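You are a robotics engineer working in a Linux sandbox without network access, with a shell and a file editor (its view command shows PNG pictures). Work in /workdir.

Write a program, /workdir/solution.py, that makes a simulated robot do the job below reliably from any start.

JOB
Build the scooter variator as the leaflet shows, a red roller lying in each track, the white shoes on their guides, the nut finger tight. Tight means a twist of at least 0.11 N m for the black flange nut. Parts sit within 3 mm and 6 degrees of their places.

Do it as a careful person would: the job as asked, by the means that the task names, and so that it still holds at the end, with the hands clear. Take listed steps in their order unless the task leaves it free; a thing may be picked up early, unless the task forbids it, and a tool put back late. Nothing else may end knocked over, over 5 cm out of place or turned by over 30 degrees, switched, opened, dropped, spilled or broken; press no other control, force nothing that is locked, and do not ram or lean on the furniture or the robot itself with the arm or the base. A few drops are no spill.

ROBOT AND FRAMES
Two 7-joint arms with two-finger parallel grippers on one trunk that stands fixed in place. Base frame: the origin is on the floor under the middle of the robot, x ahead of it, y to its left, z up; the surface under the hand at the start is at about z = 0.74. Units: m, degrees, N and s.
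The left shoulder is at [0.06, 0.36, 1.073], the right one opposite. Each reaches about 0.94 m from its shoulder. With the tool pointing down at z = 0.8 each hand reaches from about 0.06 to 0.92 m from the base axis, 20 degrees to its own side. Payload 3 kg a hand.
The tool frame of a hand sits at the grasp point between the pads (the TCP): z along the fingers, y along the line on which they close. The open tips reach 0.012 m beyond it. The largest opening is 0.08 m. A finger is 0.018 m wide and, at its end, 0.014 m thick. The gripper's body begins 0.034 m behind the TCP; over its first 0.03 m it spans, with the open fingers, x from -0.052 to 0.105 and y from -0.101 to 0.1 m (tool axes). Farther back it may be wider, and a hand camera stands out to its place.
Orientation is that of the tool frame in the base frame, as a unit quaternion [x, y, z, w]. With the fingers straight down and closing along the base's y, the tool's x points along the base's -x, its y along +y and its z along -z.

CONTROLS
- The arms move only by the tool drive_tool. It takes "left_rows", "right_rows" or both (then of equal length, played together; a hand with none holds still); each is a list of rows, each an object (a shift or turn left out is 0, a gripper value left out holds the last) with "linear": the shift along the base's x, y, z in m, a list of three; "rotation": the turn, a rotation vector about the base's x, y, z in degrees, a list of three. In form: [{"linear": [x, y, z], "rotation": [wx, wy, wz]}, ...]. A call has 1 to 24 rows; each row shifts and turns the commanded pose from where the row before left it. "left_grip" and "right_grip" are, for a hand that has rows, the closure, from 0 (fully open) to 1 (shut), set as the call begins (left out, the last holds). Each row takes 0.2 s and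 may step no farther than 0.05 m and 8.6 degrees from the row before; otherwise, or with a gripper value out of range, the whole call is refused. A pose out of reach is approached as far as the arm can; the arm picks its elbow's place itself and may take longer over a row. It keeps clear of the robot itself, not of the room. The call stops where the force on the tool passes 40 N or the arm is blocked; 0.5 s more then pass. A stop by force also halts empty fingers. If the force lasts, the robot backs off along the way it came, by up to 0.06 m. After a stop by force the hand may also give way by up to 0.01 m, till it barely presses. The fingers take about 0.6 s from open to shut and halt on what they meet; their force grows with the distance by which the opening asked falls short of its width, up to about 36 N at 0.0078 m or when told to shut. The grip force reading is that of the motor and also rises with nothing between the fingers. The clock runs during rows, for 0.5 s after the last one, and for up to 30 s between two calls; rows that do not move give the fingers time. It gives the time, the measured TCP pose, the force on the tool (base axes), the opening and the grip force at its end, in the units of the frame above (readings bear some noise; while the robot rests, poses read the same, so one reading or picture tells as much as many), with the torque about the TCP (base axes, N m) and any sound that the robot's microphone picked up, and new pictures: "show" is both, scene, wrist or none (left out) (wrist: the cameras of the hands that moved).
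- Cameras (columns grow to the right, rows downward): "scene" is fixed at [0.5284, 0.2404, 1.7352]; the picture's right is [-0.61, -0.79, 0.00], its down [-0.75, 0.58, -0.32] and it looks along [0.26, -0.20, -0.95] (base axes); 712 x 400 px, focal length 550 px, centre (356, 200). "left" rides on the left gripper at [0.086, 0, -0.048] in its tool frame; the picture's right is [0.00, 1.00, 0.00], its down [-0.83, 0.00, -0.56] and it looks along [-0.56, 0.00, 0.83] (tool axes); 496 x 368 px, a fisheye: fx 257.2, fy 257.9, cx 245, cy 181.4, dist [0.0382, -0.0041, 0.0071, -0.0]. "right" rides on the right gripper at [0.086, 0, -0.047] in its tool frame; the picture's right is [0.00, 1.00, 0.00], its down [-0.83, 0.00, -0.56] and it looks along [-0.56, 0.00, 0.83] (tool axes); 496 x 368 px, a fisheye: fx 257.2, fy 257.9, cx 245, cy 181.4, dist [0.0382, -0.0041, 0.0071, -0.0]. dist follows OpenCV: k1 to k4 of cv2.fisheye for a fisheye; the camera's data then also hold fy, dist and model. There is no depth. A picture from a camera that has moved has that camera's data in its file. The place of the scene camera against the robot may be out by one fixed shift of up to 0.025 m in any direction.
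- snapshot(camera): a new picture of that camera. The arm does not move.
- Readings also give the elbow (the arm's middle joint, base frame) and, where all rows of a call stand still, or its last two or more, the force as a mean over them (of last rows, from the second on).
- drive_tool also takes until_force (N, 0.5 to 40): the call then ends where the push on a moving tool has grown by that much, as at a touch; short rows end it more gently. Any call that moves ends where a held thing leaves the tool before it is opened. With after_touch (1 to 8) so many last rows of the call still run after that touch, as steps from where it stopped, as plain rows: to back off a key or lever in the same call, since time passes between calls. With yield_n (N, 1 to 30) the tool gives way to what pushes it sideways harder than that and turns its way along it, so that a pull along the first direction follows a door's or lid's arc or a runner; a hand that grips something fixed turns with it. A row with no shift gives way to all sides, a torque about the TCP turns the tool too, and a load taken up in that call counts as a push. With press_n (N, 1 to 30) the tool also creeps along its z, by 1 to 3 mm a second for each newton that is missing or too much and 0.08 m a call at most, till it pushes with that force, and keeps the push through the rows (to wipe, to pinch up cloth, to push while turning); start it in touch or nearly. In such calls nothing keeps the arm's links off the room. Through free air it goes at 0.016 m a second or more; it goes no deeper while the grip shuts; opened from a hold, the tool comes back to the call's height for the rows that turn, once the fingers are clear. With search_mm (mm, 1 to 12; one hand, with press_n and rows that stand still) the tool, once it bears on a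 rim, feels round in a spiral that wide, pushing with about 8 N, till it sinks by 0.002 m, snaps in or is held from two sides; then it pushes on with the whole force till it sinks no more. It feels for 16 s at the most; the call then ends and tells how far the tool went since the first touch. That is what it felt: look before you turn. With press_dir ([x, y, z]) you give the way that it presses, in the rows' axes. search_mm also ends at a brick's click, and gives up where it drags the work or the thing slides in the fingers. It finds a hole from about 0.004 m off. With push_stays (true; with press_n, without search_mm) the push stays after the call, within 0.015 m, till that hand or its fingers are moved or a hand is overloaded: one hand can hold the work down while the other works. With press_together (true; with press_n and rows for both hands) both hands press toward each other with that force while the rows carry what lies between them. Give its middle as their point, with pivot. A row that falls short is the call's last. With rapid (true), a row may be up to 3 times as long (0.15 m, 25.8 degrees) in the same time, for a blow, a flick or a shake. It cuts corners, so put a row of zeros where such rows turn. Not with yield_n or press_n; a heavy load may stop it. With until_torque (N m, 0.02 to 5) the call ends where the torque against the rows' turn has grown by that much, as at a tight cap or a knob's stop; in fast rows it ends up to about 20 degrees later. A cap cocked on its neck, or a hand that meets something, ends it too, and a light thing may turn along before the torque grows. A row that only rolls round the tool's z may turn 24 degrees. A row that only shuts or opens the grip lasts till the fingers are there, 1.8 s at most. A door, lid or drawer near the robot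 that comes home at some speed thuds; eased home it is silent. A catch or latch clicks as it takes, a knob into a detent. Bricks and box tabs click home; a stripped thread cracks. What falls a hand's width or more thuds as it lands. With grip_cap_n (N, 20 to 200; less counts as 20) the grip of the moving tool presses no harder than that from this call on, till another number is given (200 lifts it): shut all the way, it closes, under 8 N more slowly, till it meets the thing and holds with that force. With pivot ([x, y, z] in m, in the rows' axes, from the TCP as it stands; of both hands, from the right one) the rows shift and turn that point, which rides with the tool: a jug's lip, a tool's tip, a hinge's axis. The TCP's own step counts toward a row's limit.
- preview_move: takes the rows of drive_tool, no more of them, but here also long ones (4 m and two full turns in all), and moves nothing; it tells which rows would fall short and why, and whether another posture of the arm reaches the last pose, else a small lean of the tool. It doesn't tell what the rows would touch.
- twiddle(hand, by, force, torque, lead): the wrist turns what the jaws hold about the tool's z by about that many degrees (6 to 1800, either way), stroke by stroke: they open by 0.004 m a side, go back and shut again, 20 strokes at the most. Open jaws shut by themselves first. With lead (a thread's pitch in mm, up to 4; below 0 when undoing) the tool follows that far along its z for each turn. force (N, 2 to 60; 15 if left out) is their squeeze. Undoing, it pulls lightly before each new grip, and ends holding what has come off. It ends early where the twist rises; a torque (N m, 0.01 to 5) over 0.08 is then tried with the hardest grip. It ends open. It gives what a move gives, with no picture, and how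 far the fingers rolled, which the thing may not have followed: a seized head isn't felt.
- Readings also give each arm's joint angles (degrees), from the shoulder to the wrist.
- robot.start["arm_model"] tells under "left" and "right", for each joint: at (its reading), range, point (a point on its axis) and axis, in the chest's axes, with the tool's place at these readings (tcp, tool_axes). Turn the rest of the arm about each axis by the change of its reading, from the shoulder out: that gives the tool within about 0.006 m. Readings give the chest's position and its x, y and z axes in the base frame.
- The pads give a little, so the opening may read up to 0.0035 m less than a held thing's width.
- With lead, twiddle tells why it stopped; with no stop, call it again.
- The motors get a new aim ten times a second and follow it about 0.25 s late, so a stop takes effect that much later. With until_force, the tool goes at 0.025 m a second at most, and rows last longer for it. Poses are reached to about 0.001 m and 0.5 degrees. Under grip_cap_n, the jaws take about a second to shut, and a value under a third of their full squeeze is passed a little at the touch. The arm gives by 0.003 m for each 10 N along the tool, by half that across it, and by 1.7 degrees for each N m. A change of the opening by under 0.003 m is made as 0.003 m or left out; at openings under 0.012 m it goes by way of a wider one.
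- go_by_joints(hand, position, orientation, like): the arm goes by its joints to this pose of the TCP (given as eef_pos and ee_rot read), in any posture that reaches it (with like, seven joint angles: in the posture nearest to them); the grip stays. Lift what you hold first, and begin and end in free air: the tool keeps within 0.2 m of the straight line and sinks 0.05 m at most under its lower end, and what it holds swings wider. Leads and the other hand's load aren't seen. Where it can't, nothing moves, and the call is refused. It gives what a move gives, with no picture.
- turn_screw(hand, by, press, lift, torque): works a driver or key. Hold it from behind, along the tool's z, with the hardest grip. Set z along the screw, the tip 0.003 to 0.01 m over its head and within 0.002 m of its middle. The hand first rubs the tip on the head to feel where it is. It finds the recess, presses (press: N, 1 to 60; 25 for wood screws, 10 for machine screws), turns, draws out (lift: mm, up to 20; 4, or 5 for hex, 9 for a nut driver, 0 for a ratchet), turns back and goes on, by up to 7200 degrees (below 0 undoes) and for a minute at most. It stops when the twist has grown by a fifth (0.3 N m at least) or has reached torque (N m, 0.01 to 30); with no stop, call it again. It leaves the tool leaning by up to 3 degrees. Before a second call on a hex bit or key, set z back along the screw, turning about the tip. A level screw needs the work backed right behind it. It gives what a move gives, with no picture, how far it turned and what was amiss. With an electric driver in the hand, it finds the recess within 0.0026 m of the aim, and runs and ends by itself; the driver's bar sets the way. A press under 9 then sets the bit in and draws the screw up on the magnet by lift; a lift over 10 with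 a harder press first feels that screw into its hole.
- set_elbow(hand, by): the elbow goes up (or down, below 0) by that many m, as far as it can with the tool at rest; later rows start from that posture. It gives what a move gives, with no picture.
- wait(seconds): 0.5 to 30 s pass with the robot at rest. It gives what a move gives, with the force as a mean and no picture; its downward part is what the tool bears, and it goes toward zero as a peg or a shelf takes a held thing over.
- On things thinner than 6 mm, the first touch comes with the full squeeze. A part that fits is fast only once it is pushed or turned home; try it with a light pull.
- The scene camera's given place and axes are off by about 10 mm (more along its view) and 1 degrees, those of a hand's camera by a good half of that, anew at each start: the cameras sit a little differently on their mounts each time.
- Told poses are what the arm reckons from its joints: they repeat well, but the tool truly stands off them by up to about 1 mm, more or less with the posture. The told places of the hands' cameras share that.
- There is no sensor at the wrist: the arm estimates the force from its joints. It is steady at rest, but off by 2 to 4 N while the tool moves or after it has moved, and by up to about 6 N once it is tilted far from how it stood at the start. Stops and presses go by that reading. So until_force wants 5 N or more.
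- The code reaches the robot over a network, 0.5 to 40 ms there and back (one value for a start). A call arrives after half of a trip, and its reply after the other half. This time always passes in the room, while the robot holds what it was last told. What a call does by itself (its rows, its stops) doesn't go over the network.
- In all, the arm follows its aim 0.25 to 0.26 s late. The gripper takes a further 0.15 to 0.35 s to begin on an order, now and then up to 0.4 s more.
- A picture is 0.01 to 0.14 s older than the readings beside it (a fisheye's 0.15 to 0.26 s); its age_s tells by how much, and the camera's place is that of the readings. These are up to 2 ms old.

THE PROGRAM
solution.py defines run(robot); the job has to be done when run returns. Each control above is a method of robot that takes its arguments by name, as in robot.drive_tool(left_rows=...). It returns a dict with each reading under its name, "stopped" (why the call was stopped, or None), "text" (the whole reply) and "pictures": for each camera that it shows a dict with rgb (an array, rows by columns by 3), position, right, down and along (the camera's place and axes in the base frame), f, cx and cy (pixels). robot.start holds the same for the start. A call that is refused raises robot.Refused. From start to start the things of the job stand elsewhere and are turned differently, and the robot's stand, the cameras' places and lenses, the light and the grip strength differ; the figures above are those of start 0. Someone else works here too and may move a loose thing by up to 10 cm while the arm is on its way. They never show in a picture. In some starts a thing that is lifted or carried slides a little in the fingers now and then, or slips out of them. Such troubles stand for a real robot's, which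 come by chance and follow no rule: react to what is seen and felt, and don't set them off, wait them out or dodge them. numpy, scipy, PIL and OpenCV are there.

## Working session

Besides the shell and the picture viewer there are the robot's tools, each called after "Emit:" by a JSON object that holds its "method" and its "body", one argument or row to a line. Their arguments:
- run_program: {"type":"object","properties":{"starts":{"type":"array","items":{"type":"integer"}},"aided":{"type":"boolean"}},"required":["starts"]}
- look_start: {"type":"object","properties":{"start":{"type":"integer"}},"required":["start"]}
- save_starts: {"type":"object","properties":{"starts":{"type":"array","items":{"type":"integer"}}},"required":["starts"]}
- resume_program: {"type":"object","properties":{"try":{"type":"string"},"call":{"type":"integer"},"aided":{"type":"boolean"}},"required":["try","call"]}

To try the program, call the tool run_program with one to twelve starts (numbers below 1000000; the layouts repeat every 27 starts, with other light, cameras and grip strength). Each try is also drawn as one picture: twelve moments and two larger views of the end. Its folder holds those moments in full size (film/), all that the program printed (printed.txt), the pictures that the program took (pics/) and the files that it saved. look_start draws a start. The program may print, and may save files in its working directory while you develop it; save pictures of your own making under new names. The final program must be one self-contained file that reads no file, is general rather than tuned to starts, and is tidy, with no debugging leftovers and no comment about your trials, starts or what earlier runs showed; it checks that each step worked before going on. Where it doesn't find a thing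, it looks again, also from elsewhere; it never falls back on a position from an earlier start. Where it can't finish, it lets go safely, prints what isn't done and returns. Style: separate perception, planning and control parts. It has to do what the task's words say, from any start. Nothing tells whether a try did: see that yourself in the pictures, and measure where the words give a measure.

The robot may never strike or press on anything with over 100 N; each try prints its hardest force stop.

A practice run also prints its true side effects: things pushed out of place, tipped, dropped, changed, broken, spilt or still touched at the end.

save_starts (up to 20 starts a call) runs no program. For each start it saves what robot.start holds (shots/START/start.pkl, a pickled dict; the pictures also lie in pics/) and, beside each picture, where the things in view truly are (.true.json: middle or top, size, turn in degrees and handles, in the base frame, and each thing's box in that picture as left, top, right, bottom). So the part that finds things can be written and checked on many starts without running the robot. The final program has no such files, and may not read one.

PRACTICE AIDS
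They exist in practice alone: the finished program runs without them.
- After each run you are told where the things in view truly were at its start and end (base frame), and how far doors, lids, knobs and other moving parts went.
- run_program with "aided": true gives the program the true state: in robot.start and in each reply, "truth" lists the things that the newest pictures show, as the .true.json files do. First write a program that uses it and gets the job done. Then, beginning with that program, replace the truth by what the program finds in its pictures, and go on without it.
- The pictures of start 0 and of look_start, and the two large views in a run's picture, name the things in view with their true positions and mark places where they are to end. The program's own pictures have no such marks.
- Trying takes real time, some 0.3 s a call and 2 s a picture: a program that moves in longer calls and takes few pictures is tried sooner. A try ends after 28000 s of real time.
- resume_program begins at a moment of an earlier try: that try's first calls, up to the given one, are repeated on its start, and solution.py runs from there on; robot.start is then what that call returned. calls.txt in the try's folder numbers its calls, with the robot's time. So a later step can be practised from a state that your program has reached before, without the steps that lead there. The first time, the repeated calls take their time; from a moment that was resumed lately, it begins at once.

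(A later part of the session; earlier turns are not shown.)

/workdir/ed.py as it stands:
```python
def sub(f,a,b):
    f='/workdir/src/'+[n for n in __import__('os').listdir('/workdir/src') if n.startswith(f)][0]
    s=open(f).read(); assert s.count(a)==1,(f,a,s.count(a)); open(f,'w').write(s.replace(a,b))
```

```bash
cd /workdir; cat src/g_task.py; cat t67.py; cat build.py
```

```text
# ======================================================================================
# The job
# ======================================================================================

BENCH_LEVEL = 740.0
PLATE_PLAY = 0.7
THREAD_PITCH, NUT_TORQUE, NUT_SQUEEZE = 1.25, 0.3, 30
STEPS = ([Seat(SLEEVE)], [Seat(ROLLER, yaw) for yaw in TRACKS], [Seat(PLATE)],
         [Seat(SHOE, yaw) for yaw in GUIDES], [Seat(NUT)])


class Job:
    """Builds the variator step by step, checking each step before the next."""

    ATTEMPTS = 10

    def __init__(self, robot):
        self.robot = robot
        self.fitter, self.helper = Hand(robot, "left"), Hand(robot, "right")
        self.busy = self.fitter
        self.bench = self.planner = None
        self.steps = list(STEPS)
        self.posts, self.reference = [], []

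    # ---- getting about ----

    def park(self, hand):
        shoulder = hand.reach.shoulder
        goal = tool(shoulder + (440, np.sign(shoulder[1]) * 60, -70), 0)
        if hand.is_wound:
            hand.rise(max(0, BENCH_LEVEL + 220 - hand.pose[2, 3]))
            hand.unwind(goal)
        elif np.linalg.norm(hand.pose - goal) > 5:
            hand.move(shifted(hand.pose, max(0, BENCH_LEVEL + 170 - hand.pose[2, 3]) * UP), goal)

    def make_way_for(self, hand):
        self.park(self.helper if hand is self.fitter else self.fitter)
        self.busy = hand

    def travel(self, hand, goal, opening=None):
        self.make_way_for(hand)
        if hand.is_wound:
            self.park(hand)
        room = Room(self.bench)
        if hand.grasp:
            points, load = hand_points(round(hand.opening)), apply(hand.held, hand.grasp.kind.shape.points)
            hand.move(*room.carriage(hand.reach, hand.pose, goal, points, load))
        else:
            hand.move(*room.route(hand.reach, hand.pose, goal), opening=opening)

    # ---- looking ----

    def look(self, hand):
        shot = hand.look()
        load = [(hand.grasp.kind.shape, shot.hand @ hand.held)] if hand.grasp else []
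        return shot.among(self.bench.bodies() + load)

    def fixture_in(self, shot):
        """The fixture's pose as this shot shows it, which takes in the arm's own error there."""
        fixture = self.bench.fixture
        return refine([shot], self.bench.shape, fixture, fixture @ pose((0, 0, 50)), [1, 1, 0.7, 0.15, 0.15, 0.3])

    def trued(self, shot):
        """The shot with its pose corrected, so that it shows the fixture where that is known to be."""
        shot.hand = self.bench.fixture @ invert(self.fixture_in(shot)) @ shot.hand
        return shot

    def view_from(self, post):
        """A shot of the variator from one of the posts, which are the same every time."""
        self.travel(self.fitter, post, Hand.SPAN)
        return self.trued(self.look(self.fitter))

    def overviews(self):
        """Pictures of the whole bench: those of the start, then new ones from other places."""
        for name in ("left", "right", "scene"):
            yield Picture(self.robot.start["pictures"][name])
        for ahead, hand in itertools.product((560, 640), (self.fitter, self.helper)):
            self.make_way_for(hand)
            hand.move(tool((ahead, 0.4 * hand.reach.shoulder[1], BENCH_LEVEL + 280), 180, 25, 0))
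            yield hand.look()

    def calibrate(self, hand, fixture, views):
        self.make_way_for(hand)
        shots = []
        for offset, yaw, tilt, toward, opening in views:
            hand.move(tool(fixture[:3, 3] + offset, yaw, tilt, toward), opening=opening)
            shots.append(hand.look())
        hand.mount, base, pulley, score = calibrate(shots, fixture)
        if score < 0.5:
            raise Setback("the pulley can't be made out")
        hand.wood = wood_chroma(shots, base)
        return base, pulley

    def find_fixture(self):
        """Finds the fixture, and by looking at it from all sides, how each camera sits on its hand."""
        for picture in self.overviews():
            rough = find_base(picture, picture.told, np.array([650, 0, BENCH_LEVEL]), 450)
            if rough is None:
                continue
            try:
                rough, _ = self.calibrate(self.helper, rough, [
                    ((-35, -20, 140), 10, 13, 30, 80), ((-35, -20, 140), 100, 15, 30, 20),
                    ((-25, -10, 130), 160, 17, 30, 48), ((-15, -5, 120), 210, 30, 30, 80)])
                base, pulley = self.calibrate(self.fitter, rough, [
                    ((-10, 2, 120), 80, 0, 0, 80), ((-10, 2, 120), -10, 0, 0, 48), ((-10, 2, 120), -100, 0, 0, 80),
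                    ((-10, 2, 120), -190, 0, 0, 20), ((-20, 8, 120), -200, 30, -20, 80)])
                return Bench(pose(pulley[:3, 3], spin(bearing(pulley[:3, 0]))), base)
            except Setback as setback:
                print(f"Setback: {setback}.")
        raise Setback("the fixture is not to be found")

    def survey(self):
        """Looks over the bench on both sides of the fixture."""
        centre = self.bench.fixture[:3, 3]
        views = [(self.fitter, (-45, 260, 170), 30, 0), (self.fitter, (-165, 140, 170), 20, 0),
                 (self.helper, (-65, -140, 150), 30, 20), (self.helper, (-35, -310, 150), 30, 0),
                 (self.helper, (-125, -260, 210), 25, 0)]
        for hand, offset, tilt, toward in views:
            self.make_way_for(hand)
            high = shifted(hand.pose, max(0, centre[2] + 150 - hand.pose[2, 3]) * UP)
            hand.move(high, tool(centre + offset, 180 + toward, tilt, toward), opening=Hand.SPAN)
            shot = self.look(hand)
            self.bench.map_wood(shot)
            self.bench.find_racks(shot)
            self.bench.observe(shot.among(self.bench.bodies()))

    def inspect(self, place, distance):
        """Takes in a shot of a place from above, by whichever hand gets there more easily."""
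        target = place * (1, 1, 0) + (self.bench.level + (BASE_TOP + 1) * self.bench.is_on_fixture(place, 8)) * UP
        cost, frame, hand = min(((*self.planner.viewpoint(hand.reach, hand.pose, hand.mount, target, distance), hand)
                                 for hand in (self.fitter, self.helper)), key=lambda view: view[0])
        if cost < NEVER:
            self.travel(hand, frame, Hand.SPAN)
            self.bench.observe(self.look(hand))

    def study(self, hand, part):
        """Slanting shots of a part from three sides, which tell how it has come to lie."""
        shots = []
        for _ in range(3):
            cost, frame = self.planner.viewpoint(hand.reach, hand.pose, hand.mount, part.middle, 130,
                                                 CAMERA_SLANT, shots)
            if cost < NEVER:
                self.travel(hand, frame, Hand.SPAN)
                shots.append(self.look(hand))
        return shots

    def lookouts(self, kind):
        """(place, distance) for each look in a search: at the parts that this kind may have been taken
        for, then all over the bench, nearest places first, and once more with less taken for granted."""
        centre, last = self.bench.fixture[:3, 3], self.busy.pose[:3, 3]
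        places = sorted((centre + (x, y, 0) for x in (-140, 90) for y in (-440, -280, -120, 0, 120, 280)),
                        key=lambda place: gap(place, last))
        for distance in (260, 190):
            for part in sorted(self.bench.parts, key=lambda part: part.score):
                if part.kind.tint == kind.tint and part.score < CLEAR_MATCH:
                    yield part.middle, 150
            yield from ((place, distance) for place in places)
            self.bench.upset.add(kind)
            for part in self.bench.parts:
                part.score = min(part.score, FAIR_MATCH)

    def choose(self, seat):
        """The next move toward filling a seat. Searches the bench for as long as there is none."""
        for lookout in self.lookouts(seat.kind):
            hopeful = [part for part in self.bench.of_kind(seat.kind) if self.planner.is_hopeful(part)]
            move = self.planner.next_move(hopeful, seat)
            if move is not None:
                return move
            self.inspect(*lookout)
        move = self.planner.next_move(self.bench.of_kind(seat.kind), seat)
        if move is None:
            raise Setback(f"no {seat.kind.name} is to be seen within reach")
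        return move

    # ---- taking up and setting down ----

    def locate(self, hand, part, grasp):
        """Comes up to a part and measures it from two distances; None if it isn't as it was known.
        A stray has just been measured from the posts."""
        if part.stray:
            self.travel(hand, backed(grasp.pose, 105), grasp.opening)
            return part
        around = self.study(hand, part) if part.kind in self.bench.upset and part.kind.tint == "grey" else []
        self.travel(hand, backed(grasp.pose, 105), grasp.opening)
        far = self.look(hand)
        hand.move(backed(grasp.pose, 42))
        near = self.look(hand)
        around = [shot for shot in around + [far] if showing(shot, part)[1] > 0.5] or [far]
        seen = self.bench.identify(around + [near], near.pixels(part.anchor), self.bench.loose_kinds(part.kind.tint))
        self.bench.parts.remove(part)
        if seen is None:
            self.bench.observe(far)
        else:
            seen.score = 1.0
            self.bench.add(seen)
        self.bench.observe(near)
        same = seen in self.bench.parts and (seen.kind, seen.rest) == (part.kind, part.rest)
        return seen if same and np.linalg.norm(seen.middle - part.middle) < 7 else None

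    def pick(self, hand, part, grasp, slack):
        """Takes hold of a part, its width within slack of what is meant.
        Returns False, and leaves it alone, if it has to be taken another way."""
        self.planner.letdowns.append((part.middle, grasp.pose))
        part = self.locate(hand, part, grasp)
        if part is None:
            return False
        grasp.aim_at(part)
        if (Room(self.bench, part).headroom(grasp.pose, hand_points(grasp.opening)) < -2.5
                or max(hand.reach.stretch(backed(grasp.pose, back)) for back in (0, 24)) > Reach.LIMIT + 3):
            return False
        hand.move(backed(grasp.pose, 24))
        if not hand.feel(grasp.pose) and np.linalg.norm(hand.pose[:3, 3] - grasp.pose[:3, 3]) > 2.5:
            raise Setback(f"the fingers met something at the {part.kind.name}")
        hand.hold_at(grasp.pose, 1.0)
        held = grasp.held.copy()
        held[[0, 2], 3] = (invert(hand.pose) @ grasp.pose @ held)[[0, 2], 3]
        if hand.grip(grasp, held, slack) > 1.6 and not hand.feel(shifted(hand.pose, 8 * UP), 12):
            hand.set_opening(grasp.opening)
            raise Setback(f"the fingers caught something fixed beside the {part.kind.name}")
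        self.planner.letdowns.pop()
        self.bench.take(part)
        return True

    def put_down(self, hand, frame, part):
        self.travel(hand, shifted(frame, 6 * UP))
        spare = apply(frame, hand_points(round(hand.opening)))[:, 2].min() - self.bench.level
        hand.feel(shifted(frame, -min(4, spare - 1) * UP), 6, 2.5)
        hand.set_opening(hand.opening + 12)
        self.bench.add(part)
        hand.withdraw(30)

    def push(self, hand, part, start, end):
        """Slides a part along with the shut fingers, and looks at where it has got to."""
        self.planner.letdowns.append((part.middle, start))
        if not part.stray:
            self.inspect(part.middle, 150)
        if part in self.bench.parts:
            self.travel(hand, backed(start, 60), 0)
            hand.move(backed(start, 24))
            if hand.feel(start):
                hand.feel(end)
            self.bench.parts.remove(part)
            self.bench.upset.add(part.kind)
            hand.withdraw(40)
            self.inspect(part.middle + end[:3, 3] - start[:3, 3], 170)

    def fetch(self, seat):
        """Gets a part for this seat into the fitting hand, by way of a nearer place if need be."""
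        for _ in range(10):
            move = self.choose(seat)
            hand = self.fitter if move.reach is self.fitter.reach else self.helper
            if isinstance(move, Push):
                self.push(hand, move.part, move.start, move.end)
            elif isinstance(move, Ferry):
                if self.pick(hand, move.part, move.grasp, 7):
                    self.put_down(hand, move.release, move.landed)
            elif self.pick(hand, move.part, move.grasp, 1.6):
                self.measure_held(lifted=False)
                return
            if move.part.stray:
                raise Setback(f"a {seat.kind.name} had strayed onto the fixture")
        raise Setback(f"the {seat.kind.name} didn't come within reach")

    # ---- fitting ----

    def measure_held(self, lifted):
        """Measures how the part sits in the fitting hand; returns the shot."""
        hand = self.fitter
        shot = self.look(hand)
        held, score = in_hand(shot, hand.grasp.kind, hand.held, lifted)
        if hand.grasp.kind is ROLLER:
            return shot
        if score > FAIR_MATCH:
            hand.held = held
        elif score > 0 and lifted:
            raise Setback(f"the {hand.grasp.kind.name} has shifted in the fingers")
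        return shot

    def sight(self):
        """Measures how the part sits in the fingers now; returns the fixture's pose as seen with it."""
        return self.fixture_in(self.measure_held(lifted=True))

    def approach(self, seat):
        """Brings the held part over its seat; returns the seat's turn that it is aimed at, and the fixture."""
        hand, fixture = self.fitter, self.bench.fixture
        for looked in (False, True, True, True):
            cost, equal = self.planner.seating(Room(self.bench), seat, hand.held)
            if cost == NEVER:
                break
            frame = seat.tool_pose(fixture, equal, hand.held, seat.entry + 20)
            if looked and np.linalg.norm(turn_vector(frame @ invert(hand.pose))) < 16:
                return equal, fixture
            self.travel(hand, frame)
            fixture = self.sight()
        raise Setback(f"the {seat.kind.name} sits badly in the fingers")

    def press_down(self, frame, slack):
        """Lowers the held part to a tool pose, feeling for the way where it catches; returns whether it got there."""
        hand = self.fitter
        for searching in (False, False, True, False, True, False):
            if searching:
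                hand.search(2)
                frame = pose((*hand.pose[:2, 3], frame[2, 3]), frame[:3, :3])
            else:
                hand.feel(frame, 7)
            if hand.pose[2, 3] < frame[2, 3] + slack:
                return True
        return False

    def lower(self, seat, equal, fixture):
        """Lowers the held part into its seat, with a look before each narrow; returns whether it got there."""
        hand = self.fitter
        for height in seat.narrows:
            if not self.press_down(seat.tool_pose(fixture, equal, hand.held, height + 6), 2):
                return False
            if hand.pose[2, 3] > seat.tool_pose(fixture, equal, hand.held, height)[2, 3]:
                fixture = self.sight()
                hand.hold_at(seat.tool_pose(fixture, equal, hand.held, height + 3))
        return self.press_down(seat.tool_pose(fixture, equal, hand.held, seat.depth), seat.slack)

    def draw_back(self):
        """Lets go of a part in the variator, and looks at it from there."""
        hand = self.fitter
        hand.set_opening(hand.opening + 6)
        hand.rise(45)
        hand.set_opening(50)
        return self.trued(self.look(hand))

    def insert(self, seat):
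        hand = self.fitter
        for _ in range(3):
            equal, fixture = self.approach(seat)
            if self.lower(seat, equal, fixture):
                break
            hand.feel(shifted(hand.pose, (seat.entry + 20) * UP), 20)
        else:
            raise Setback(f"the {seat.kind.name} doesn't go in")
        if seat.kind is NUT:
            hand.twiddle(NUT_TORQUE, THREAD_PITCH)
        self.bench.seated.append(seat)
        if self.evidence(seat, [self.draw_back()]) < SURE_MATCH:
            self.verify([seat])

    def straddle(self, part):
        """Brings the open fingers down on either side of a part on the shaft; returns whether they got there."""
        hand, grasp = self.fitter, self.planner.turning(part)
        above = shifted(grasp.pose, (hand.pose[2, 3] - grasp.pose[2, 3]) * UP)
        hand.move(above, backed(grasp.pose, 22), opening=grasp.opening)
        return hand.feel(grasp.pose)

    def square_plate(self):
        """Turns the ramp plate until its notches are centred on the guides, as the shoes need."""
        hand, fixture, seat = self.fitter, self.bench.fixture, Seat(PLATE)

        def twist(shots):
            plate = on_seat(shots, PLATE, fixture @ seat.pose)
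            return seat.twist(invert(fixture) @ plate.pose) if plate.score > SEAT_MATCH else 0

        for _ in range(4):
            if abs(twist([self.view_from(post) for post in self.posts])) < PLATE_PLAY:
                return
            if self.straddle(Part(PLATE, fixture @ seat.pose)):
                hand.set_opening(0)
                for _ in range(2):
                    hand.turn_by(-twist([self.trued(self.look(hand))]))
                hand.set_opening(hand.opening + 12)
            hand.rise(45)

    def tighten(self, seat):
        """Turns the nut until it sits low on its thread and stands fast against the fingers."""
        hand = self.fitter
        for _ in range(6):
            nut = on_shaft([self.view_from(self.posts[1])], self.bench.fixture)
            if nut.score < FAIR_MATCH:
                break
            self.straddle(nut)
            tight = seat.holds(invert(self.bench.fixture) @ nut.pose) and hand.wrench(90, NUT_SQUEEZE)
            if not tight:
                hand.twiddle(NUT_TORQUE, THREAD_PITCH)
            hand.rise(40)
            if tight:
                return
        raise Setback("the nut doesn't come tight")

    # ---- checking ----

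    def evidence(self, seat, shots):
        """How clearly the shots show a part that sits right in a seat, or the nut on its thread."""
        if seat.kind is NUT:
            return on_shaft(shots, self.bench.fixture).score
        part = on_seat(shots, seat.kind, self.bench.fixture @ seat.pose)
        return part.score * seat.holds(invert(self.bench.fixture) @ part.pose)

    def review(self, seats):
        """Looks at the variator from above and from the side, and notes which of these seats are filled."""
        shots = [self.view_from(post) for post in self.posts]
        bodies = self.bench.bodies() + [(seat.kind.shape, self.bench.fixture @ seat.pose) for seat in seats]
        allowing = [shot.among(bodies) for shot in shots]
        filled = [seat for seat in seats if self.evidence(seat, allowing) > SEAT_MATCH]
        self.bench.seated = [seat for seat in self.bench.seated if seat not in seats] + filled
        return shots

    def verify(self, seats):
        shots = self.review(seats)
        if self.unfilled(seats):
            raise Setback(f"a {seats[0].kind.name} doesn't sit right")
        return shots

    def unfilled(self, seats):
        return [seat for seat in seats if self.bench is None or seat not in self.bench.seated]

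    # ---- the whole ----

    def prepare(self):
        self.bench = self.find_fixture()
        self.planner = Planner(self.bench, self.fitter.reach, self.helper.reach)
        hand, middle = self.fitter, apply(self.bench.fixture, PLATE_TOP * UP)
        self.survey()
        self.posts = [self.planner.viewpoint(hand.reach, tool(middle, -90), hand.mount, middle, *view)[1]
                      for view in ((160, 0), (142, CAMERA_SLANT))]
        self.reference = self.review([])

    def let_go(self):
        """Sets down what the busy hand holds, and draws it back."""
        hand = self.busy
        if hand.grasp:
            part = Part(hand.grasp.kind, hand.pose @ hand.held)
            seat = STEPS[KINDS.index(part.kind)][0]
            ferry = self.planner.landing(Room(self.bench), part, seat, [(0, hand.reach, hand.grasp, hand.held)])
            if ferry is None:
                raise Setback(f"there is no room to set the {part.kind.name} down")
            return self.put_down(hand, ferry.release, ferry.landed)
        hand.set_opening(min(max(hand.opening + 6, 24), Hand.SPAN))
        hand.withdraw(30)

    def recover(self, seats):
        """After a setback: frees the hand, and looks at how things lie where it happened."""
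        place = self.busy.pose[:3, 3]
        self.bench.upset.add(seats[0].kind)
        self.let_go()
        self.inspect(place, 230)
        if seats[0].kind is SHOE and self.unfilled(seats) == seats:
            self.square_plate()
        self.bench.compare(self.review(seats), self.reference, seats[0].kind)

    def complete(self, seats):
        """Does one step of the leaflet."""
        for attempt in range(self.ATTEMPTS + len(seats)):
            try:
                if attempt:
                    self.recover(seats)
                for seat in self.unfilled(seats):
                    self.fetch(seat)
                    self.insert(seat)
                if seats[0].kind is PLATE:
                    self.square_plate()
                if seats[0].kind is NUT:
                    self.tighten(seats[0])
                self.reference = self.verify(seats)
                self.bench.parts = [part for part in self.bench.parts if part.kind is not seats[0].kind]
                return
            except Setback as setback:
                print(f"Setback: {setback}.")
        raise Setback(f"the {seats[0].kind.name} step keeps going wrong")

    def stand_clear(self):
        """Leaves both hands empty and away from the work, as far as that can be done."""
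        actions = [self.let_go] if self.busy.opening < Hand.SPAN - 5 else []
        for action in actions + [functools.partial(self.park, hand) for hand in (self.busy, self.fitter, self.helper)]:
            try:
                action()
            except Setback as setback:
                print(f"Setback: {setback}.")

    def run(self):
        try:
            self.prepare()
            while self.steps:
                self.complete(self.steps[0])
                self.steps.pop(0)
            print("The variator is built and its nut is tight.")
        except Setback as setback:
            left = [f"{seats[0].kind.name} ({len(self.unfilled(seats))} of {len(seats)} not in place)"
                    for seats in self.steps]
            print(f"Giving up, as {setback}. Not done: {', '.join(left)}, tightening the nut.")
        finally:
            self.stand_clear()


def run(robot):
    Job(robot).run()
from dev import *
import sys
for a in sys.argv[1:]:
    run,cp=a.split(':'); b,P=bench_of(f'{run}/cp{int(cp):03d}.pkl'); P.letdowns=[]
    for p in b.parts:
        if not p.stray: continue
        t0=time.time(); G=track_grasps(p,b.fixture); room=Room(b,p,3); pk=P.picks(P.fitter,room,G)
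        print(a,apply(invert(b.fixture),p.middle),len(pk),[(round(c,1),round(g.width),round(lowest_tip(g.pose)-b.level),g.tilt,g.offset,round(float(room.headroom(g.pose,hand_points(g.opening))),1)) for c,g in pk[:4]])
        m=P.next_move([p],Seat(ROLLER,90)); print('   ',type(m).__name__,'%.0fs'%(time.time()-t0),m and hasattr(m,'grasp') and (m.grasp.width,m.grasp.tilt,m.grasp.offset,m.grasp.cant,lowest_tip(m.grasp.pose)-b.level))
import glob,sys
s=''.join(open(f).read() for f in sorted(glob.glob('/workdir/src/[a-g]_*.py')))
if len(sys.argv)>1:
    open('/workdir/cfg.txt','w').write(sys.argv[1]); s+=open('/workdir/src/z_debug.py').read()
compile(s,'solution.py','exec'); open('/workdir/solution.py','w').write(s); print(len(s.splitlines()),'lines')
```

```bash
cd /workdir; sed -n 222,275p src/e_plan.py; cat src/z_debug.py
```

```text
    else:
        styles = [(tilt,) for tilt in ((0,) if part.kind is NUT else (0, 6, -6, 12, -12, 18, -18))]
    return [Grasp(part, part.pose[:3, :3] @ direction, width, part.middle, tips, *style)
            for direction in directions for style in styles]


def moving_grasps(part, styles):
    """The ways to hold a part, however it lies, in these styles: (depth, tilt, offset, cant, skew).
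    The finger tips go down by depth from its middle. Round sides need no skew."""
    if part.kind is PLATE and part.rest == LEANING:
        found = fitting_grasps(Part(PLATE, np.eye(4)))
        for grasp in found:
            grasp.aim_at(part)
        return found
    found, heights = [], part.points[:, 2]
    for directions, width, height in part.kind.pinches:
        point = apply(part.pose, height * UP)
        closings = np.array(directions) @ part.pose[:3, :3].T
        suited = [style for style in styles if directions is not RADIAL or style[4] == 0]
        for closing, (depth, tilt, offset, cant, skew) in itertools.product(closings, suited):
            slope = 90 - angle_between(closing, UP)
            lean = abs(slope - cant)
            tips = max(-depth, heights.min() + 2.8 + (width / 2 + 21) * np.sin(np.radians(lean)) - point[2])
            if lean < 33 and abs(cant) < abs(slope) + 13 and point[2] + tips < heights.max() - 4:
                found.append(Grasp(part, closing, width, point, tips, tilt, offset, cant, skew))
    return [grasp for grasp in found if grasp.is_sound()]


def track_grasps(part, fixture):
    """The ways to pinch a roller that is lodged on a track's walls: across the track, wherever that meets it."""
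    place = part.middle - fixture[:3, 3]
    if part.kind is not ROLLER or gap(place, (0, 0)) > 40:
        return []
    found, across = [], heading(bearing(place) + 90)
    for side, floor, tilt, offset in itertools.product((1, -1), (43, 45, 47), range(-9, 10, 3), range(-8, 9, 2)):
        grasp = Grasp(part, side * across, np.ptp(part.points @ across), part.middle, floor - place[2], tilt, offset)
        grasp.awkwardness += abs(offset) / 3 + floor / 2
        found.append(grasp)
    return found


CARRYING = list(itertools.product([7], (0, 10, -10, 20, -20, 28, 36, 44), [0], [0], (0, 10, -10, 20, -20)))
CRAMPED = list(itertools.product((7, 3, 1, -1, -4), (0, 16, -16, 32, -32), (0, 6, -6), (0, 12, -12, 26, -26, 40, -40),
                                 (0, 16, -16)))
TURNING = [(7, MOST_TILT, offset, 0, 0) for offset in (0, 4, 8)]


def releases(kind, held):
    """(cost, rest, tool pose) for each way to let go of a held part so that it comes to lie at the origin.
    Where there is no sure way, it is the least unsure one."""
    ways = []
    for rest, (frame, _) in enumerate(kind.rests):
        up, back = frame[2, :3], -held[2, :3]
        like = held @ kind.equal(bearing(back) - bearing(up), up[2] * back[2] < -1e-3)


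# ---------------- practice wrapper (not part of the final program) ----------------
import pickle as _pk, os as _os, time as _time, traceback as _tb, sys as _sys
np.set_printoptions(precision=2, suppress=True, linewidth=200)
_DROP = []; _RNG = []; _CFG = {}
_LOG = open('log.txt', 'w'); _N = [0, 0]
def _log(*a): print(*a, file=_LOG, flush=True)
def _f(v): return ' '.join('%.1f' % a for a in np.ravel(v))
def _rel(a, b):
    return _f(a[:3, 3] - b[:3, 3]) + ' / ' + _f(turn_vector(a[:3, :3] @ b[:3, :3].T))
class _Robot:
    def __init__(s, robot): s._r = robot; s.start = robot.start; s.Refused = robot.Refused
    def __getattr__(s, name):
        def call(**k):
            if name == 'drive_tool' and _DROP and _DROP[0]:
                _DROP.clear(); key = [a for a in k if a.endswith('rows')][0]; side = key[:-5]; rows = k[key]
                n = int(_RNG[0].integers(int(_CFG.get('late', 0) * (len(rows) - 3)), max(1, len(rows) - 2))); _log('*** DROP at row', n, 'of', len(rows))
                if n: call(**{key: rows[:n]})
                call(**{key: rows[n:n + 3], side + '_grip': 0.4})
                r = dict(call(**{key: [Hand.STILL] * 2, side + '_grip': 0.55})); r['stopped'] = 'left the tool'; return r
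            r = getattr(s._r, name)(**k); _N[0] += 1
            side = k.get('hand') or ('left' if 'left_rows' in k else 'right')
            opts = {a: b for a, b in k.items() if not a.endswith('rows') and a not in ('hand', 'press_dir')}
            if side + '_eef_pos' in r:
                _log('  #%d' % _N[0], side[0], name if name != 'drive_tool' else len(k[side + '_rows']), *['%s=%s' % (a[-9:], round(b, 2) if isinstance(b, float) else b) for a, b in opts.items()],
                     '|', _f(np.array(r[side + '_eef_pos']) * 1e3), 'F', _f(r[side + '_force']), 'w%.1f' % (r[side + '_gripper_width'] * 1e3), (r['stopped'] or '')[:90], 'j3=%d' % r[side + '_joint angles'][2] if abs(r[side + '_joint angles'][2]) > 70 else '',
                     *[l for l in r['text'].split('\n') if l.split(':')[0] not in r and 'joints allow a turn' not in l and l[:90] != (r['stopped'] or '')[:90] and not l.startswith('picture')][:3])
            s.last = r
            return r
        return call
def _wrap(owner, name, before=None, after=None):
    old = getattr(owner, name) if not isinstance(owner, dict) else owner[name]
    def new(*a, **k):
        if before: before(*a, **k)
        r = old(*a, **k)
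        if after: after(r, *a, **k)
        return r
    if isinstance(owner, dict): owner[name] = new
    else: setattr(owner, name, new)
_KN = {k.name: k for k in KINDS}
def _parts(job): return [(p.kind.name, p.pose, p.rest, p.score, p.stray) for p in job.bench.parts]
_TN = {'pulley sleeve': SLEEVE, 'ramp plate': PLATE, 'red roller weight': ROLLER, 'white guide shoe': SHOE, 'black flange nut': NUT}
def _truth(hand, kind, near):
    ts = [t for t in (hand.reply.get('truth') or []) if _TN.get(t['name']) is kind]
    if not ts: return ''
    t = min(ts, key=lambda t: np.linalg.norm(np.array(t['centre']) * 1e3 - near))
    return 'true ' + _f(np.array(t['centre']) * 1e3 - near) + ' yaw %d' % t['yaw']
def _seats(job): return [(s.kind.name, s.yaw) for s in job.bench.seated] if job.bench else []
def _save_shot(shot, hand):
    _N[1] = shot.n = _N[0]; job = _JOB[0]
    _pk.dump(dict(pic=hand.reply['pictures'][hand.side], hand=shot.hand, opening=shot.opening, mount=hand.mount, wood=hand.wood, truth=hand.reply.get('truth'),
                  kind=hand.grasp and hand.grasp.kind.name, held=hand.held, fixture=job.bench and job.bench.fixture, base=job.bench and job.bench.base, parts=job.bench and _parts(job),
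                  seated=_seats(job), racks=job.bench and job.bench.racks, upset=job.bench and [k.name for k in job.bench.upset]), open('s%03d.pkl' % _N[0], 'wb'))
def _checkpoint(job, seat, tag='fit'):
    _log('===', tag, seat.kind.name, seat.yaw, 'call', _N[0], 'clock', job.robot.__dict__.get('last', {}).get('clock'))
    _pk.dump(dict(hands=[(None, h.mount, h.wood) for h in (job.fitter, job.helper)], fixture=job.bench.fixture, base=job.bench.base, seen=job.bench.seen, wood=job.bench.wood,
                  racks=job.bench.racks, upset=[k.name for k in job.bench.upset], parts=_parts(job), seated=_seats(job), n=_N[0], busy=job.busy.side, tag=tag, steps=len(STEPS) - STEPS.index(job.steps[0]), letdowns=job.planner.letdowns, posts=job.posts, reference=[s.n for s in job.reference], refs=[s.__dict__ | {'blockers': None, '_red': None, '_field': None} for s in job.reference] if tag == 'recover' or seat in [s[0] for s in STEPS] else None), open('cp%03d.pkl' % _N[0], 'wb'))
def _known(job): _log('known:', *['%s%s(%s)%.2f' % (p.kind.name[:3], p.rest or '', ','.join('%.0f' % v for v in p.middle), p.score) for p in job.bench.parts if len(job.bench.upset) == 0 or p.kind.tint in [k.tint for k in job.steps[0][0:1] for k in [k.kind]]])
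_wrap(Hand, 'look', after=_save_shot)
_wrap(Job, 'fetch', before=_checkpoint)
_wrap(Job, 'recover', before=lambda job, seats: _checkpoint(job, seats[0], 'recover'))
_wrap(Job, 'survey', after=lambda r, job: _known(job))
_wrap(Job, 'pick', before=lambda job, hand, part, g, slack: _log('pick', hand.side, part.kind.name, part.rest, _f(part.middle), 'w%d yaw %.0f tilt %d cant %d skew %d off %d stretch %.0f' % (g.width, hand.reach.yaw(g.pose), g.tilt, g.cant, g.skew, g.offset, hand.reach.stretch(g.pose))))
_wrap(Job, 'push', before=lambda job, hand, p, a, b: _log('push', hand.side, p.kind.name, p.rest, _f(p.middle), 'by', _f(b[:3, 3] - a[:3, 3]), 'axis', a[:3, 2]))
_wrap(Job, 'put_down', before=lambda job, hand, f, p: _log('put', hand.side, p.kind.name, p.rest, _f(p.middle)))
_wrap(Job, 'fixture_in', after=lambda r, job, shot: _log(' fixture', _rel(r @ pose((0, 0, 50)), job.bench.fixture @ pose((0, 0, 50))), '%.2f' % (shot.match(job.bench.shape, r)[0] or 0)))
_wrap(Hand, 'turn_by', before=lambda hand, a: _log(' turn by %.2f from %.2f' % (a, bearing(hand.pose[:3, 0]))), after=lambda r, hand, a: _log(' to %.2f' % bearing(hand.pose[:3, 0])))
_wrap(Seat, 'twist', after=lambda r, seat, f: seat.kind is PLATE and _log(' twist %.2f' % r))
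_wrap(Job, 'evidence', after=lambda r, job, seat, shots: _log(' evidence', seat.kind.name, seat.yaw, len(shots), '%.2f' % r))
def _maybe_drop(job, hand, goal, opening=None):
    left = _CFG.get('drops', {})
    if hand.grasp and left.get(hand.grasp.kind.name[:3], 0) > 0 and _RNG[0].random() < _CFG.get('p', 0.6):
        left[hand.grasp.kind.name[:3]] -= 1; job.make_way_for(hand); _DROP.append(True)
_wrap(Job, 'travel', before=_maybe_drop)
_wrap(globals(), 'in_hand', after=lambda r, shot, kind, e, lifted: _log(' in hand' if lifted else ' gripped', _rel(r[0] @ pose(kind.middle), e @ pose(kind.middle)), '%.2f' % r[1], _truth(_JOB[0].busy, kind, apply(shot.hand @ r[0], kind.middle))))
_wrap(Bench, 'identify', after=lambda p, bench, shots, *a: len(shots) > 1 and _log(' seen', *((p.kind.name, p.rest, _f(p.middle), '%.2f' % p.score, _truth(_JOB[0].busy, p.kind, p.middle)) if p else ('nothing',))))
_wrap(Job, 'inspect', after=lambda r, job, place, d: (_log('inspect', _f(place), d), _known(job)))
_wrap(Bench, 'compare', after=lambda r, bench, *a: (_log('compared'), _known(_JOB[0])))
_print = print
def print(*a, **k):
    if not k: _log('!!!', *a); a = ('#%d' % _N[0],) + a
    _print(*a, **k)
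_JOB = [None]
def run(robot):
    robot = _Robot(robot); cfg = _CFG; cfg.update(eval(open('/workdir/cfg.txt').read()))
    _RNG.append(np.random.default_rng(cfg.get('seed', 0) + int(abs(robot.start['left_eef_pos'][0]) * 1e5)))
    cp = None
    if robot.start.get('clock', 0) > 0.5:
        cp = _pk.load(open('/workdir/' + cfg['cp'], 'rb')); _N[0] = cp['n']
        import glob as _g
        for f in sorted(_g.glob('/workdir/' + _os.path.dirname(cfg['cp']) + '/cp*.pkl'))[::-1]:
            if cp['refs'] is None and int(f[-7:-4]) < cp['n']: cp['refs'] = _pk.load(open(f, 'rb'))['refs']
    job = _JOB[0] = Job(robot)
    if cp:
        for h, v in zip((job.fitter, job.helper), cp['hands']): _, h.mount, h.wood = v
        job.bench = Bench(cp['fixture'], cp['base']); job.bench.seen, job.bench.wood = cp['seen'], cp['wood']
        job.bench.racks = cp['racks']; job.bench.upset = {_KN[k] for k in cp.get('upset', [])}
        job.bench.parts = [Part(_KN[n], *r) for n, *r in cp['parts']]
        job.planner = Planner(job.bench, job.fitter.reach, job.helper.reach); job.planner.letdowns = [l if isinstance(l, tuple) else (l[:3, 3], l) for l in cp['letdowns']]
        job.bench.seated = [s for seats in STEPS for s in seats if (s.kind.name, s.yaw) in cp['seated']]
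        job.busy = job.fitter if cp['busy'] == 'left' else job.helper
        job.steps = job.steps[-cp['steps']:]; job.posts = cp['posts']; job.reference = [Shot.__new__(Shot) for _ in cp['refs']]
        for s, d in zip(job.reference, cp['refs']): s.__dict__.update(d)
        job.prepare = (lambda: job.recover(job.steps[0])) if cp['tag'] == 'recover' else (lambda: None)
    if 'upto' in cfg: job.steps = [s for s in job.steps if STEPS.index(s) < cfg['upto']]
    if 'attempts' in cfg: Job.ATTEMPTS = cfg['attempts']
    if 'hook' in cfg:
        exec(open('/workdir/' + cfg['hook']).read(), globals())
        try: hook(job)
        except SystemExit: return
    t0 = _time.time()
    try: job.run()
    except Exception: _log(_tb.format_exc()); _print(_tb.format_exc()[-200:])
    _log('end; real time %.0f' % (_time.time() - t0), 'clock', robot.last.get('clock'))
```

```bash
cd /workdir; cat src/b_models.py | sed -n 1,229p
```

```text
# ======================================================================================
# Models of the fixture, the parts and the fingers
# ======================================================================================

TRACKS = (30, 90, 150, 210, 270, 330)
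GUIDES = (0, 120, 240)
BASE_HALF, BASE_TOP, RACK_TOP = 69.9, 10.0, 8.0
WALL_TOP, RIM_TOP, PLATE_TOP, GUIDE_TOP, SHAFT_TOP = 41.7, 48.9, 57.0, 65.8, 82.0
FINGER_TIP = 12.0


def base_shape():
    shape = Shape()
    corners = [(BASE_HALF * a, BASE_HALF * b) for a, b in ((1, 1), (-1, 1), (-1, -1), (1, -1))]
    shape.loop(corners, BASE_TOP, 16)
    shape.loop(corners, 0.5, 16)
    shape.box((-BASE_HALF, -BASE_HALF, 0), (BASE_HALF, BASE_HALF, BASE_TOP))
    shape.tube(47.55, 51.45, 20, RIM_TOP)
    shape.tube(0, 52, 15, 25)
    shape.arc(51.45, RIM_TOP, 70)
    shape.arc(47.55, RIM_TOP, 70)
    shape.tube(0, 7.5, 20, SHAFT_TOP - 3)
    return shape


def pulley_shape():
    shape = Shape()
    shape.tube(47.55, 51.45, 20, RIM_TOP)
    shape.arc(51.45, RIM_TOP, 70)
    shape.arc(47.55, RIM_TOP, 70)
    shape.tube(12.9, 16.9, 20, 45.1)
    shape.arc(16.9, 45.1, 30)
    shape.arc(12.9, 45.1, 30)
    shape.tube(0, 7.5, 43, 62, outline=4)
    shape.tube(0, 5.9, 62, SHAFT_TOP, outline=6)
    shape.arc(5.7, SHAFT_TOP, 12)
    for yaw, side in itertools.product(TRACKS, (-1, 1)):
        for y in (8.8, 10.6):
            shape.line((18, side * y, WALL_TOP), (46, side * y, WALL_TOP), 5, yaw)
        shape.box((15, side * 8.8, 20), (46, side * 10.6, WALL_TOP), yaw)
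    for yaw in GUIDES:
        shape.box((40, -2, 20), (51, 2, GUIDE_TOP), yaw)
        for y in (-2, 2):
            shape.line((40, y, GUIDE_TOP), (51, y, GUIDE_TOP), 4, yaw)
            for x in (40, 51):
                shape.line((x, y, RIM_TOP), (x, y, GUIDE_TOP), 5, yaw)
    return shape


def fixture_shape(base_yaw):
    """Pulley and base as one, in the pulley's frame."""
    shape = pulley_shape()
    for yaw, z in itertools.product(base_yaw + np.arange(0, 360, 90), (0.5, BASE_TOP)):
        shape.line((BASE_HALF, -BASE_HALF, z), (BASE_HALF, BASE_HALF, z), 16, yaw)
    shape.box((-BASE_HALF, -BASE_HALF, 0), (BASE_HALF, BASE_HALF, BASE_TOP), base_yaw, "blue")
    for yaw in base_yaw + np.arange(0, 360, 90):
        shape.box((50, 50, 0), (66, 66, BASE_TOP + 7), yaw)
    shape.tube(0, 52, 15, 25)
    return shape


def rack_shape():
    """A wooden strip, bolted down at both ends, with ridges between which the rollers lie."""
    shape = Shape("wood")
    shape.box((-88, -14, 0), (88, 14, RACK_TOP))
    for yaw in (0, 180):
        shape.line((-88, 14, RACK_TOP), (88, 14, RACK_TOP), 30, yaw)
        shape.line((88, -14, RACK_TOP), (88, 14, RACK_TOP), 12, yaw)
        shape.box((74, -6, 0), (86, 6, RACK_TOP + 5), yaw, "grey")
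        for x in (9.5, 40.5, 59.5):
            shape.box((x - 1.5, -14, 0), (x + 1.5, 14, RACK_TOP + 3.5), yaw)
            for edge in (x - 1.5, x + 1.5):
                shape.line((edge, -14, RACK_TOP + 3.5), (edge, 14, RACK_TOP + 3.5), 4, yaw)
    return shape


def sleeve_shape():
    shape = Shape(shiny=True)
    shape.tube(7.9, 11.9, -20.6, 20.6, outline=6)
    for z in (-20.6, 20.6):
        shape.arc(11.9, z, 28)
        shape.arc(7.9, z, 24)
    return shape


def roller_shape():
    shape = Shape("red")
    shape.tube(0, 8.95, -6.85, 6.85, outline=7)
    for z in (-6.85, 6.85):
        shape.arc(8.95, z, 24)
        shape.arc(5.5, z, 8)
    return shape


def plate_shape():
    shape = Shape("gold")
    for yaw in GUIDES:
        for z in (0, 3):
            shape.arc(46, z, 22, yaw + 9, yaw + 111)
            shape.line((34.1, -6.3, z), (34.1, 6.3, z), 5, yaw)
            for y in (-6.3, 6.3):
                shape.line((34.1, y, z), (45.5, y, z), 5, yaw)
        for y in (-1, 1):
            shape.box((30, 6.3 * y, 0), (44, 14 * y, 3), yaw)
        for k in range(7):
            shape.box((20, -6.3, 0), (45.5, 6.3, 3), yaw + 18 + 14 * k)
    shape.tube(7.8, 34.1, 0, 3)
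    shape.tube(7.8, 11.9, 3, 15, outline=4)
    shape.arc(11.9, 15, 20)
    shape.arc(7.8, 15, 20)
    shape.arc(11.9, 3, 20)
    return shape


def ramps_shape():
    """The faint edges of the ramps pressed into the plate, and the hub that may hide them."""
    shape = Shape("gold")
    for yaw, y in itertools.product(TRACKS, (-6.5, 6.5)):
        shape.line((21, y, 3), (42, y, 5.7), 8, yaw)
    shape.tube(0, 11.9, 3, 15)
    return shape


def shoe_shape():
    shape = Shape()
    slot = [(8, -2.4), (-0.6, -2.4), (-0.6, 2.4), (8, 2.4)]
    for back, half, z, count in ((-8, 9, 17.8, 5), (-5.5, 5.7, 0, 3)):
        shape.loop([(8, half), (back, half), (back, -half), (8, -half)] + slot, z, count)
    for y in (-1, 1):
        shape.box((-8, 2.4 * y, 6.7), (8, 9 * y, 17.8))
        shape.box((-5.5, 2.4 * y, 0), (8, 5.7 * y, 6.7))
        shape.line((8, 2.4 * y, 0), (8, 2.4 * y, 17.8), 6)
        shape.line((-8, 9 * y, 6.7), (8, 9 * y, 6.7), 5)
        shape.line((8, 5.7 * y, 6.7), (8, 9 * y, 6.7), 2)
        for x in (-8, 8):
            shape.line((x, 9 * y, 6.7), (x, 9 * y, 17.8), 4)
        for x in (-5.5, 8):
            shape.line((x, 5.7 * y, 0), (x, 5.7 * y, 6.7), 2)
    shape.line((-8, -9, 6.7), (-8, 9, 6.7), 5)
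    shape.box((-8, -9, 6.7), (-0.6, 9, 17.8))
    shape.box((-5.5, -5.7, 0), (-0.6, 5.7, 6.7))
    return shape


def nut_shape():
    """The corners of the hexagon lie on the x axis, so that two flats face along y."""
    shape = Shape()
    corners = [tuple(9.76 * heading(yaw)[:2]) for yaw in range(0, 360, 60)]
    shape.loop(corners, 12.9, 5)
    shape.loop(corners, 1.8, 3)
    for corner in corners:
        shape.line((*corner, 1.8), (*corner, 12.9), 3)
    for yaw in (0, 60, 120):
        shape.box((-4.88, -8.45, 1), (4.88, 8.45, 12.9), yaw)
    shape.tube(0, 11.9, 0, 1.8)
    shape.arc(6.2, 12.9, 20)
    shape.arc(11.9, 1.8, 20)
    shape.arc(11.9, 0, 24)
    shape.arc(6.2, 0, 16)
    return shape


def pad_shape(opening):
    """The edges of both finger pads that the hand's own camera sees, in the tool frame."""
    shape = Shape()
    front, back, half = 10.2, -5.35, 8.5
    for side in (-1, 1):
        def corner(x, y, z):
            return x, side * (opening / 2 + y), z
        shape.line(corner(half, 1, front), corner(half, 9.4, front), 7)
        shape.line(corner(half, 9.4, front), corner(half, 9.5, back), 10)
        shape.line(corner(half, 8, back), corner(-half, 8, back), 6)
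        shape.line(corner(-half, 1, back), corner(-half, 9, back), 6)
        shape.line(corner(half, 14.35, front), corner(half, 14.45, back), 6)
    return shape


def finger_shape(opening):
    """Boxes that enclose both fingers and the palm, in the tool frame."""
    shape = Shape("hand")
    for side in (-1, 1):
        shape.box((-21, 0, -50), (21, side * 105, -34))
        for x, inner, outer, back, front in ((9.5, -0.4, 16, -6, 12.8), (10.5, 7, 24, -16, -5), (12, 12, 31, -45, -14)):
            shape.box((-x, side * (opening / 2 + inner), back), (x, side * (opening / 2 + outer), front))
    return shape


class Kind:
    """A kind of part, of which the variator takes count pieces.

    middle is the height of its middle in its own frame, radius its largest level radius,
    period its symmetry about its own z (0: round, and alike at both ends).
    rests lists how it can lie on a level top, the usual way first: (turn vector, height of its
    origin, symmetry of the heading); basin is the lean from which it safely drops onto one of them.
    pinches lists how it can be held, the way for fitting first: (closing directions, width, height
    of the point between the pads)."""

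    def __init__(self, name, count, shape, middle, radius, period, basin, rests, pinches):
        self.name, self.count, self.shape, self.tint = name, count, shape, shape.tint
        self.middle, self.radius, self.period, self.basin = middle * UP, radius, period, basin
        self.rests = [(pose((0, 0, height), turn(vector)), symmetry) for vector, height, symmetry in rests]
        self.pinches = pinches

    def equal(self, yaw, flipped=False):
        """The nearest turn, in the part's own frame, that leaves it looking the same."""
        step = self.period or 1
        return pose(rotation=spin(step * round(yaw / step)) @ turn((180 * (flipped and not self.period), 0, 0)))

    def quarter_turns(self, rest):
        """How often a part that lies this way has to be turned over to lie the usual way."""
        return round(angle_between(self.rests[rest][0][2, :3], self.rests[0][0][2, :3]) / 90)


BASE, PULLEY, RACK, RAMPS = base_shape(), pulley_shape(), rack_shape(), ramps_shape()
RADIAL, AXIAL = [heading(yaw) for yaw in range(0, 360, 10)], [UP, -UP]
SLEEVE = Kind("sleeve", 1, sleeve_shape(), 0, 12, 0, 8,
              [((0, 0, 0), 21, 0), ((0, 90, 0), 12, 180)], [(RADIAL, 24, 0), (AXIAL, 42, 0)])
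ROLLER = Kind("roller", 6, roller_shape(), 0, 11.5, 0, 18,
              [((90, 0, 0), 9, 180), ((0, 0, 0), 7, 0)], [(AXIAL, 14, 0), (RADIAL, 18, 0)])
PLATE = Kind("ramp plate", 1, plate_shape(), 3, 46, 120, 12, [((0, 0, 0), 0, 120)], [(RADIAL, 24, 12.5)])
SHOE = Kind("shoe", 3, shoe_shape(), 10, 12, 360, 8,
            [((0, 0, 0), 0, 360), ((180, 0, 0), 17.8, 360), ((0, 90, 0), 8, 360), ((0, -90, 0), 8, 360),
             ((90, 0, 0), 9, 360), ((-90, 0, 0), 9, 360)],
            [(RADIAL[9::18], 18, 11), (RADIAL[::18], 16, 11), (AXIAL, 18, 8.9)])
NUT = Kind("nut", 1, nut_shape(), 6, 12, 60, 36,
           [((0, 0, 0), 0, 60), ((180, 0, 0), 12.9, 60), ((107.3, 0, 0), 11.9, 360)],
           [(RADIAL[3::6], 17, 11), (RADIAL, 24, 1), (AXIAL, 13, 6.5)])
KINDS = (SLEEVE, ROLLER, PLATE, SHOE, NUT)
```

```bash
cd /workdir; cat ed.py; python - <<'E'
from ed import sub
sub('e','''(43, 45, 47), range(-9, 10, 3), range(-8, 9, 2)):''','''(43, 45, 47), range(-9, 10, 3), range(-12, 13, 2)):''')
E
python build.py "{'upto':2}"; python t67.py 059_start119:103 059_start119:119 059_start119:184 2>&1 | tail; ls runs/059_start119/cp*; ls runs/060*/cp* runs/049_start90/cp*
```

```text
def sub(f,a,b):
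    f='/workdir/src/'+[n for n in __import__('os').listdir('/workdir/src') if n.startswith(f)][0]
    s=open(f).read(); assert s.count(a)==1,(f,a,s.count(a)); open(f,'w').write(s.replace(a,b))
2499 lines
059_start119:103 [ 27.87 -16.62  43.56] 20 [(np.float64(31.3), 18, 47, -9, -10, 6.0), (np.float64(31.7), 18, 47, 9, 10, 6.0), (np.float64(31.8), 18, 47, -6, -10, 5.8), (np.float64(32.0), 18, 47, -9, -12, 6.0)]
    Ferry 6s (np.float64(17.97323020712986), -9, -10, 0, np.float64(47.0))
059_start119:119 [ 28.89 -17.54  45.13] 12 [(np.float64(31.2), 19, 47, -9, -12, 6.0), (np.float64(31.5), 19, 47, -6, -12, 5.8), (np.float64(31.6), 19, 47, 9, 12, 6.0), (np.float64(32.0), 19, 47, 6, 12, 5.8)]
    Ferry 6s (np.float64(19.18409257227927), -9, -12, 0, np.float64(47.0))
059_start119:184 [28.2  15.18 43.73] 12 [(np.float64(45.7), 22, 47, -9, -10, 0.0), (np.float64(45.7), 22, 47, 9, 10, 0.0), (np.float64(46.0), 22, 47, -6, -10, 0.0), (np.float64(46.0), 22, 47, 6, 10, 0.0)]
    Ferry 4s (np.float64(22.455300756180463), -9, -10, 0, np.float64(47.0))
runs/059_start119/cp041.pkl
runs/059_start119/cp065.pkl
runs/059_start119/cp076.pkl
runs/059_start119/cp084.pkl
runs/059_start119/cp095.pkl
runs/059_start119/cp103.pkl
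runs/059_start119/cp111.pkl
runs/059_start119/cp119.pkl
runs/059_start119/cp126.pkl
runs/059_start119/cp134.pkl
runs/059_start119/cp141.pkl
runs/059_start119/cp149.pkl
runs/059_start119/cp176.pkl
runs/059_start119/cp184.pkl
runs/059_start119/cp190.pkl
runs/059_start119/cp198.pkl
runs/059_start119/cp205.pkl
runs/059_start119/cp213.pkl
runs/059_start119/cp221.pkl
runs/059_start119/cp229.pkl
runs/059_start119/cp236.pkl
runs/059_start119/cp244.pkl
runs/059_start119/cp251.pkl
runs/059_start119/cp259.pkl
runs/059_start119/cp267.pkl
runs/059_start119/cp275.pkl
runs/059_start119/cp281.pkl
runs/059_start119/cp289.pkl
runs/059_start119/cp296.pkl
runs/059_start119/cp304.pkl
runs/059_start119/cp312.pkl
runs/059_start119/cp320.pkl
runs/049_start90/cp041.pkl
runs/049_start90/cp072.pkl
runs/049_start90/cp084.pkl
runs/049_start90/cp092.pkl
runs/049_start90/cp104.pkl
runs/049_start90/cp112.pkl
runs/049_start90/cp116.pkl
runs/049_start90/cp126.pkl
runs/049_start90/cp130.pkl
runs/049_start90/cp139.pkl
runs/049_start90/cp148.pkl
runs/049_start90/cp156.pkl
runs/049_start90/cp204.pkl
runs/049_start90/cp214.pkl
runs/049_start90/cp261.pkl
runs/049_start90/cp271.pkl
runs/049_start90/cp320.pkl
runs/049_start90/cp330.pkl
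runs/049_start90/cp377.pkl
runs/049_start90/cp388.pkl
runs/049_start90/cp435.pkl
runs/049_start90/cp445.pkl
runs/049_start90/cp492.pkl
runs/049_start90/cp502.pkl
runs/049_start90/cp549.pkl
runs/049_start90/cp559.pkl
runs/049_start90/cp606.pkl
runs/049_start90/cp616.pkl
runs/049_start90/cp663.pkl
runs/049_start90/cp673.pkl
runs/049_start90/cp720.pkl
runs/049_start90/cp730.pkl
runs/060_start119/cp095.pkl
```

Emit:
{"method": "resume_program", "body": {
  "try": "059_start119",
  "call": 0
}}

```text
refused: call: 1 to 373 in that try
```

```bash
cd /workdir; python build.py "{'upto':2,'cp':'runs/059_start119/cp095.pkl'}"
```

```text
2499 lines
```

Emit:
{"method": "resume_program", "body": {
  "try": "059_start119",
  "call": 95,
  "aided": true
}}

```text
start 119: the program ran to its end; ended at 579 s after 208 calls; force stops 0; side effects: none; picture: runs/061_start119/film.png
truly, at the start (base frame, m): pulley sleeve middle [0.656, -0.046, 0.761], turned -60.0 degrees; ramp plate middle [0.831, -0.108, 0.747], turned -80.0 degrees; red roller weight middle [0.755, 0.38, 0.757], turned -90.0 degrees; red roller weight middle [0.747, 0.33, 0.757], turned -91.0 degrees; red roller weight middle [0.755, 0.28, 0.757], turned -90.0 degrees; red roller weight middle [0.855, 0.38, 0.757], turned -90.0 degrees; red roller weight middle [0.855, 0.33, 0.757], turned -90.0 degrees; red roller weight middle [0.855, 0.28, 0.757], turned -90.0 degrees; white guide shoe middle [0.746, -0.162, 0.749], turned 25.0 degrees; white guide shoe middle [0.823, -0.194, 0.749], turned 22.0 degrees; white guide shoe middle [0.689, -0.29, 0.749], turned 5.0 degrees; black flange nut middle [0.898, -0.203, 0.746], turned -91.0 degrees; black damper rubber middle [0.685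, -0.492, 0.754], turned -90.0 degrees
truly, at the end (base frame, m): pulley sleeve middle [0.785, 0.06, 0.773], turned 120.0 degrees; ramp plate middle [0.831, -0.108, 0.747], turned -80.0 degrees; red roller weight middle [0.785, 0.086, 0.778], turned -90.0 degrees; red roller weight middle [0.807, 0.074, 0.778], turned -150.0 degrees; red roller weight middle [0.808, 0.047, 0.778], turned 150.0 degrees; red roller weight middle [0.763, 0.073, 0.778], turned -30.0 degrees; red roller weight middle [0.762, 0.047, 0.778], turned 30.0 degrees; red roller weight middle [0.785, 0.034, 0.778], turned -90.0 degrees; white guide shoe middle [0.746, -0.162, 0.749], turned 25.0 degrees; white guide shoe middle [0.823, -0.194, 0.749], turned 22.0 degrees; white guide shoe middle [0.689, -0.29, 0.749], turned 5.0 degrees; black flange nut middle [0.898, -0.203, 0.746], turned -91.0 degrees; black damper rubber middle [0.685, -0.492, 0.754], turned -90.0 degrees; black damper rubber middle [0.685, -0.577, 0.754], turned -90.0 degrees; black damper rubber middle [0.81, -0.492, 0.754], turned -90.0 degrees; black damper rubber middle [0.81, -0.577, 0.754], turned -90.0 degrees
#108 Setback: the roller slipped out of the fingers.
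#121 Setback: the roller slipped out of the fingers.
#258 Setback: the roller slipped out of the fingers.
#302 The variator is built and its nut is tight.
```

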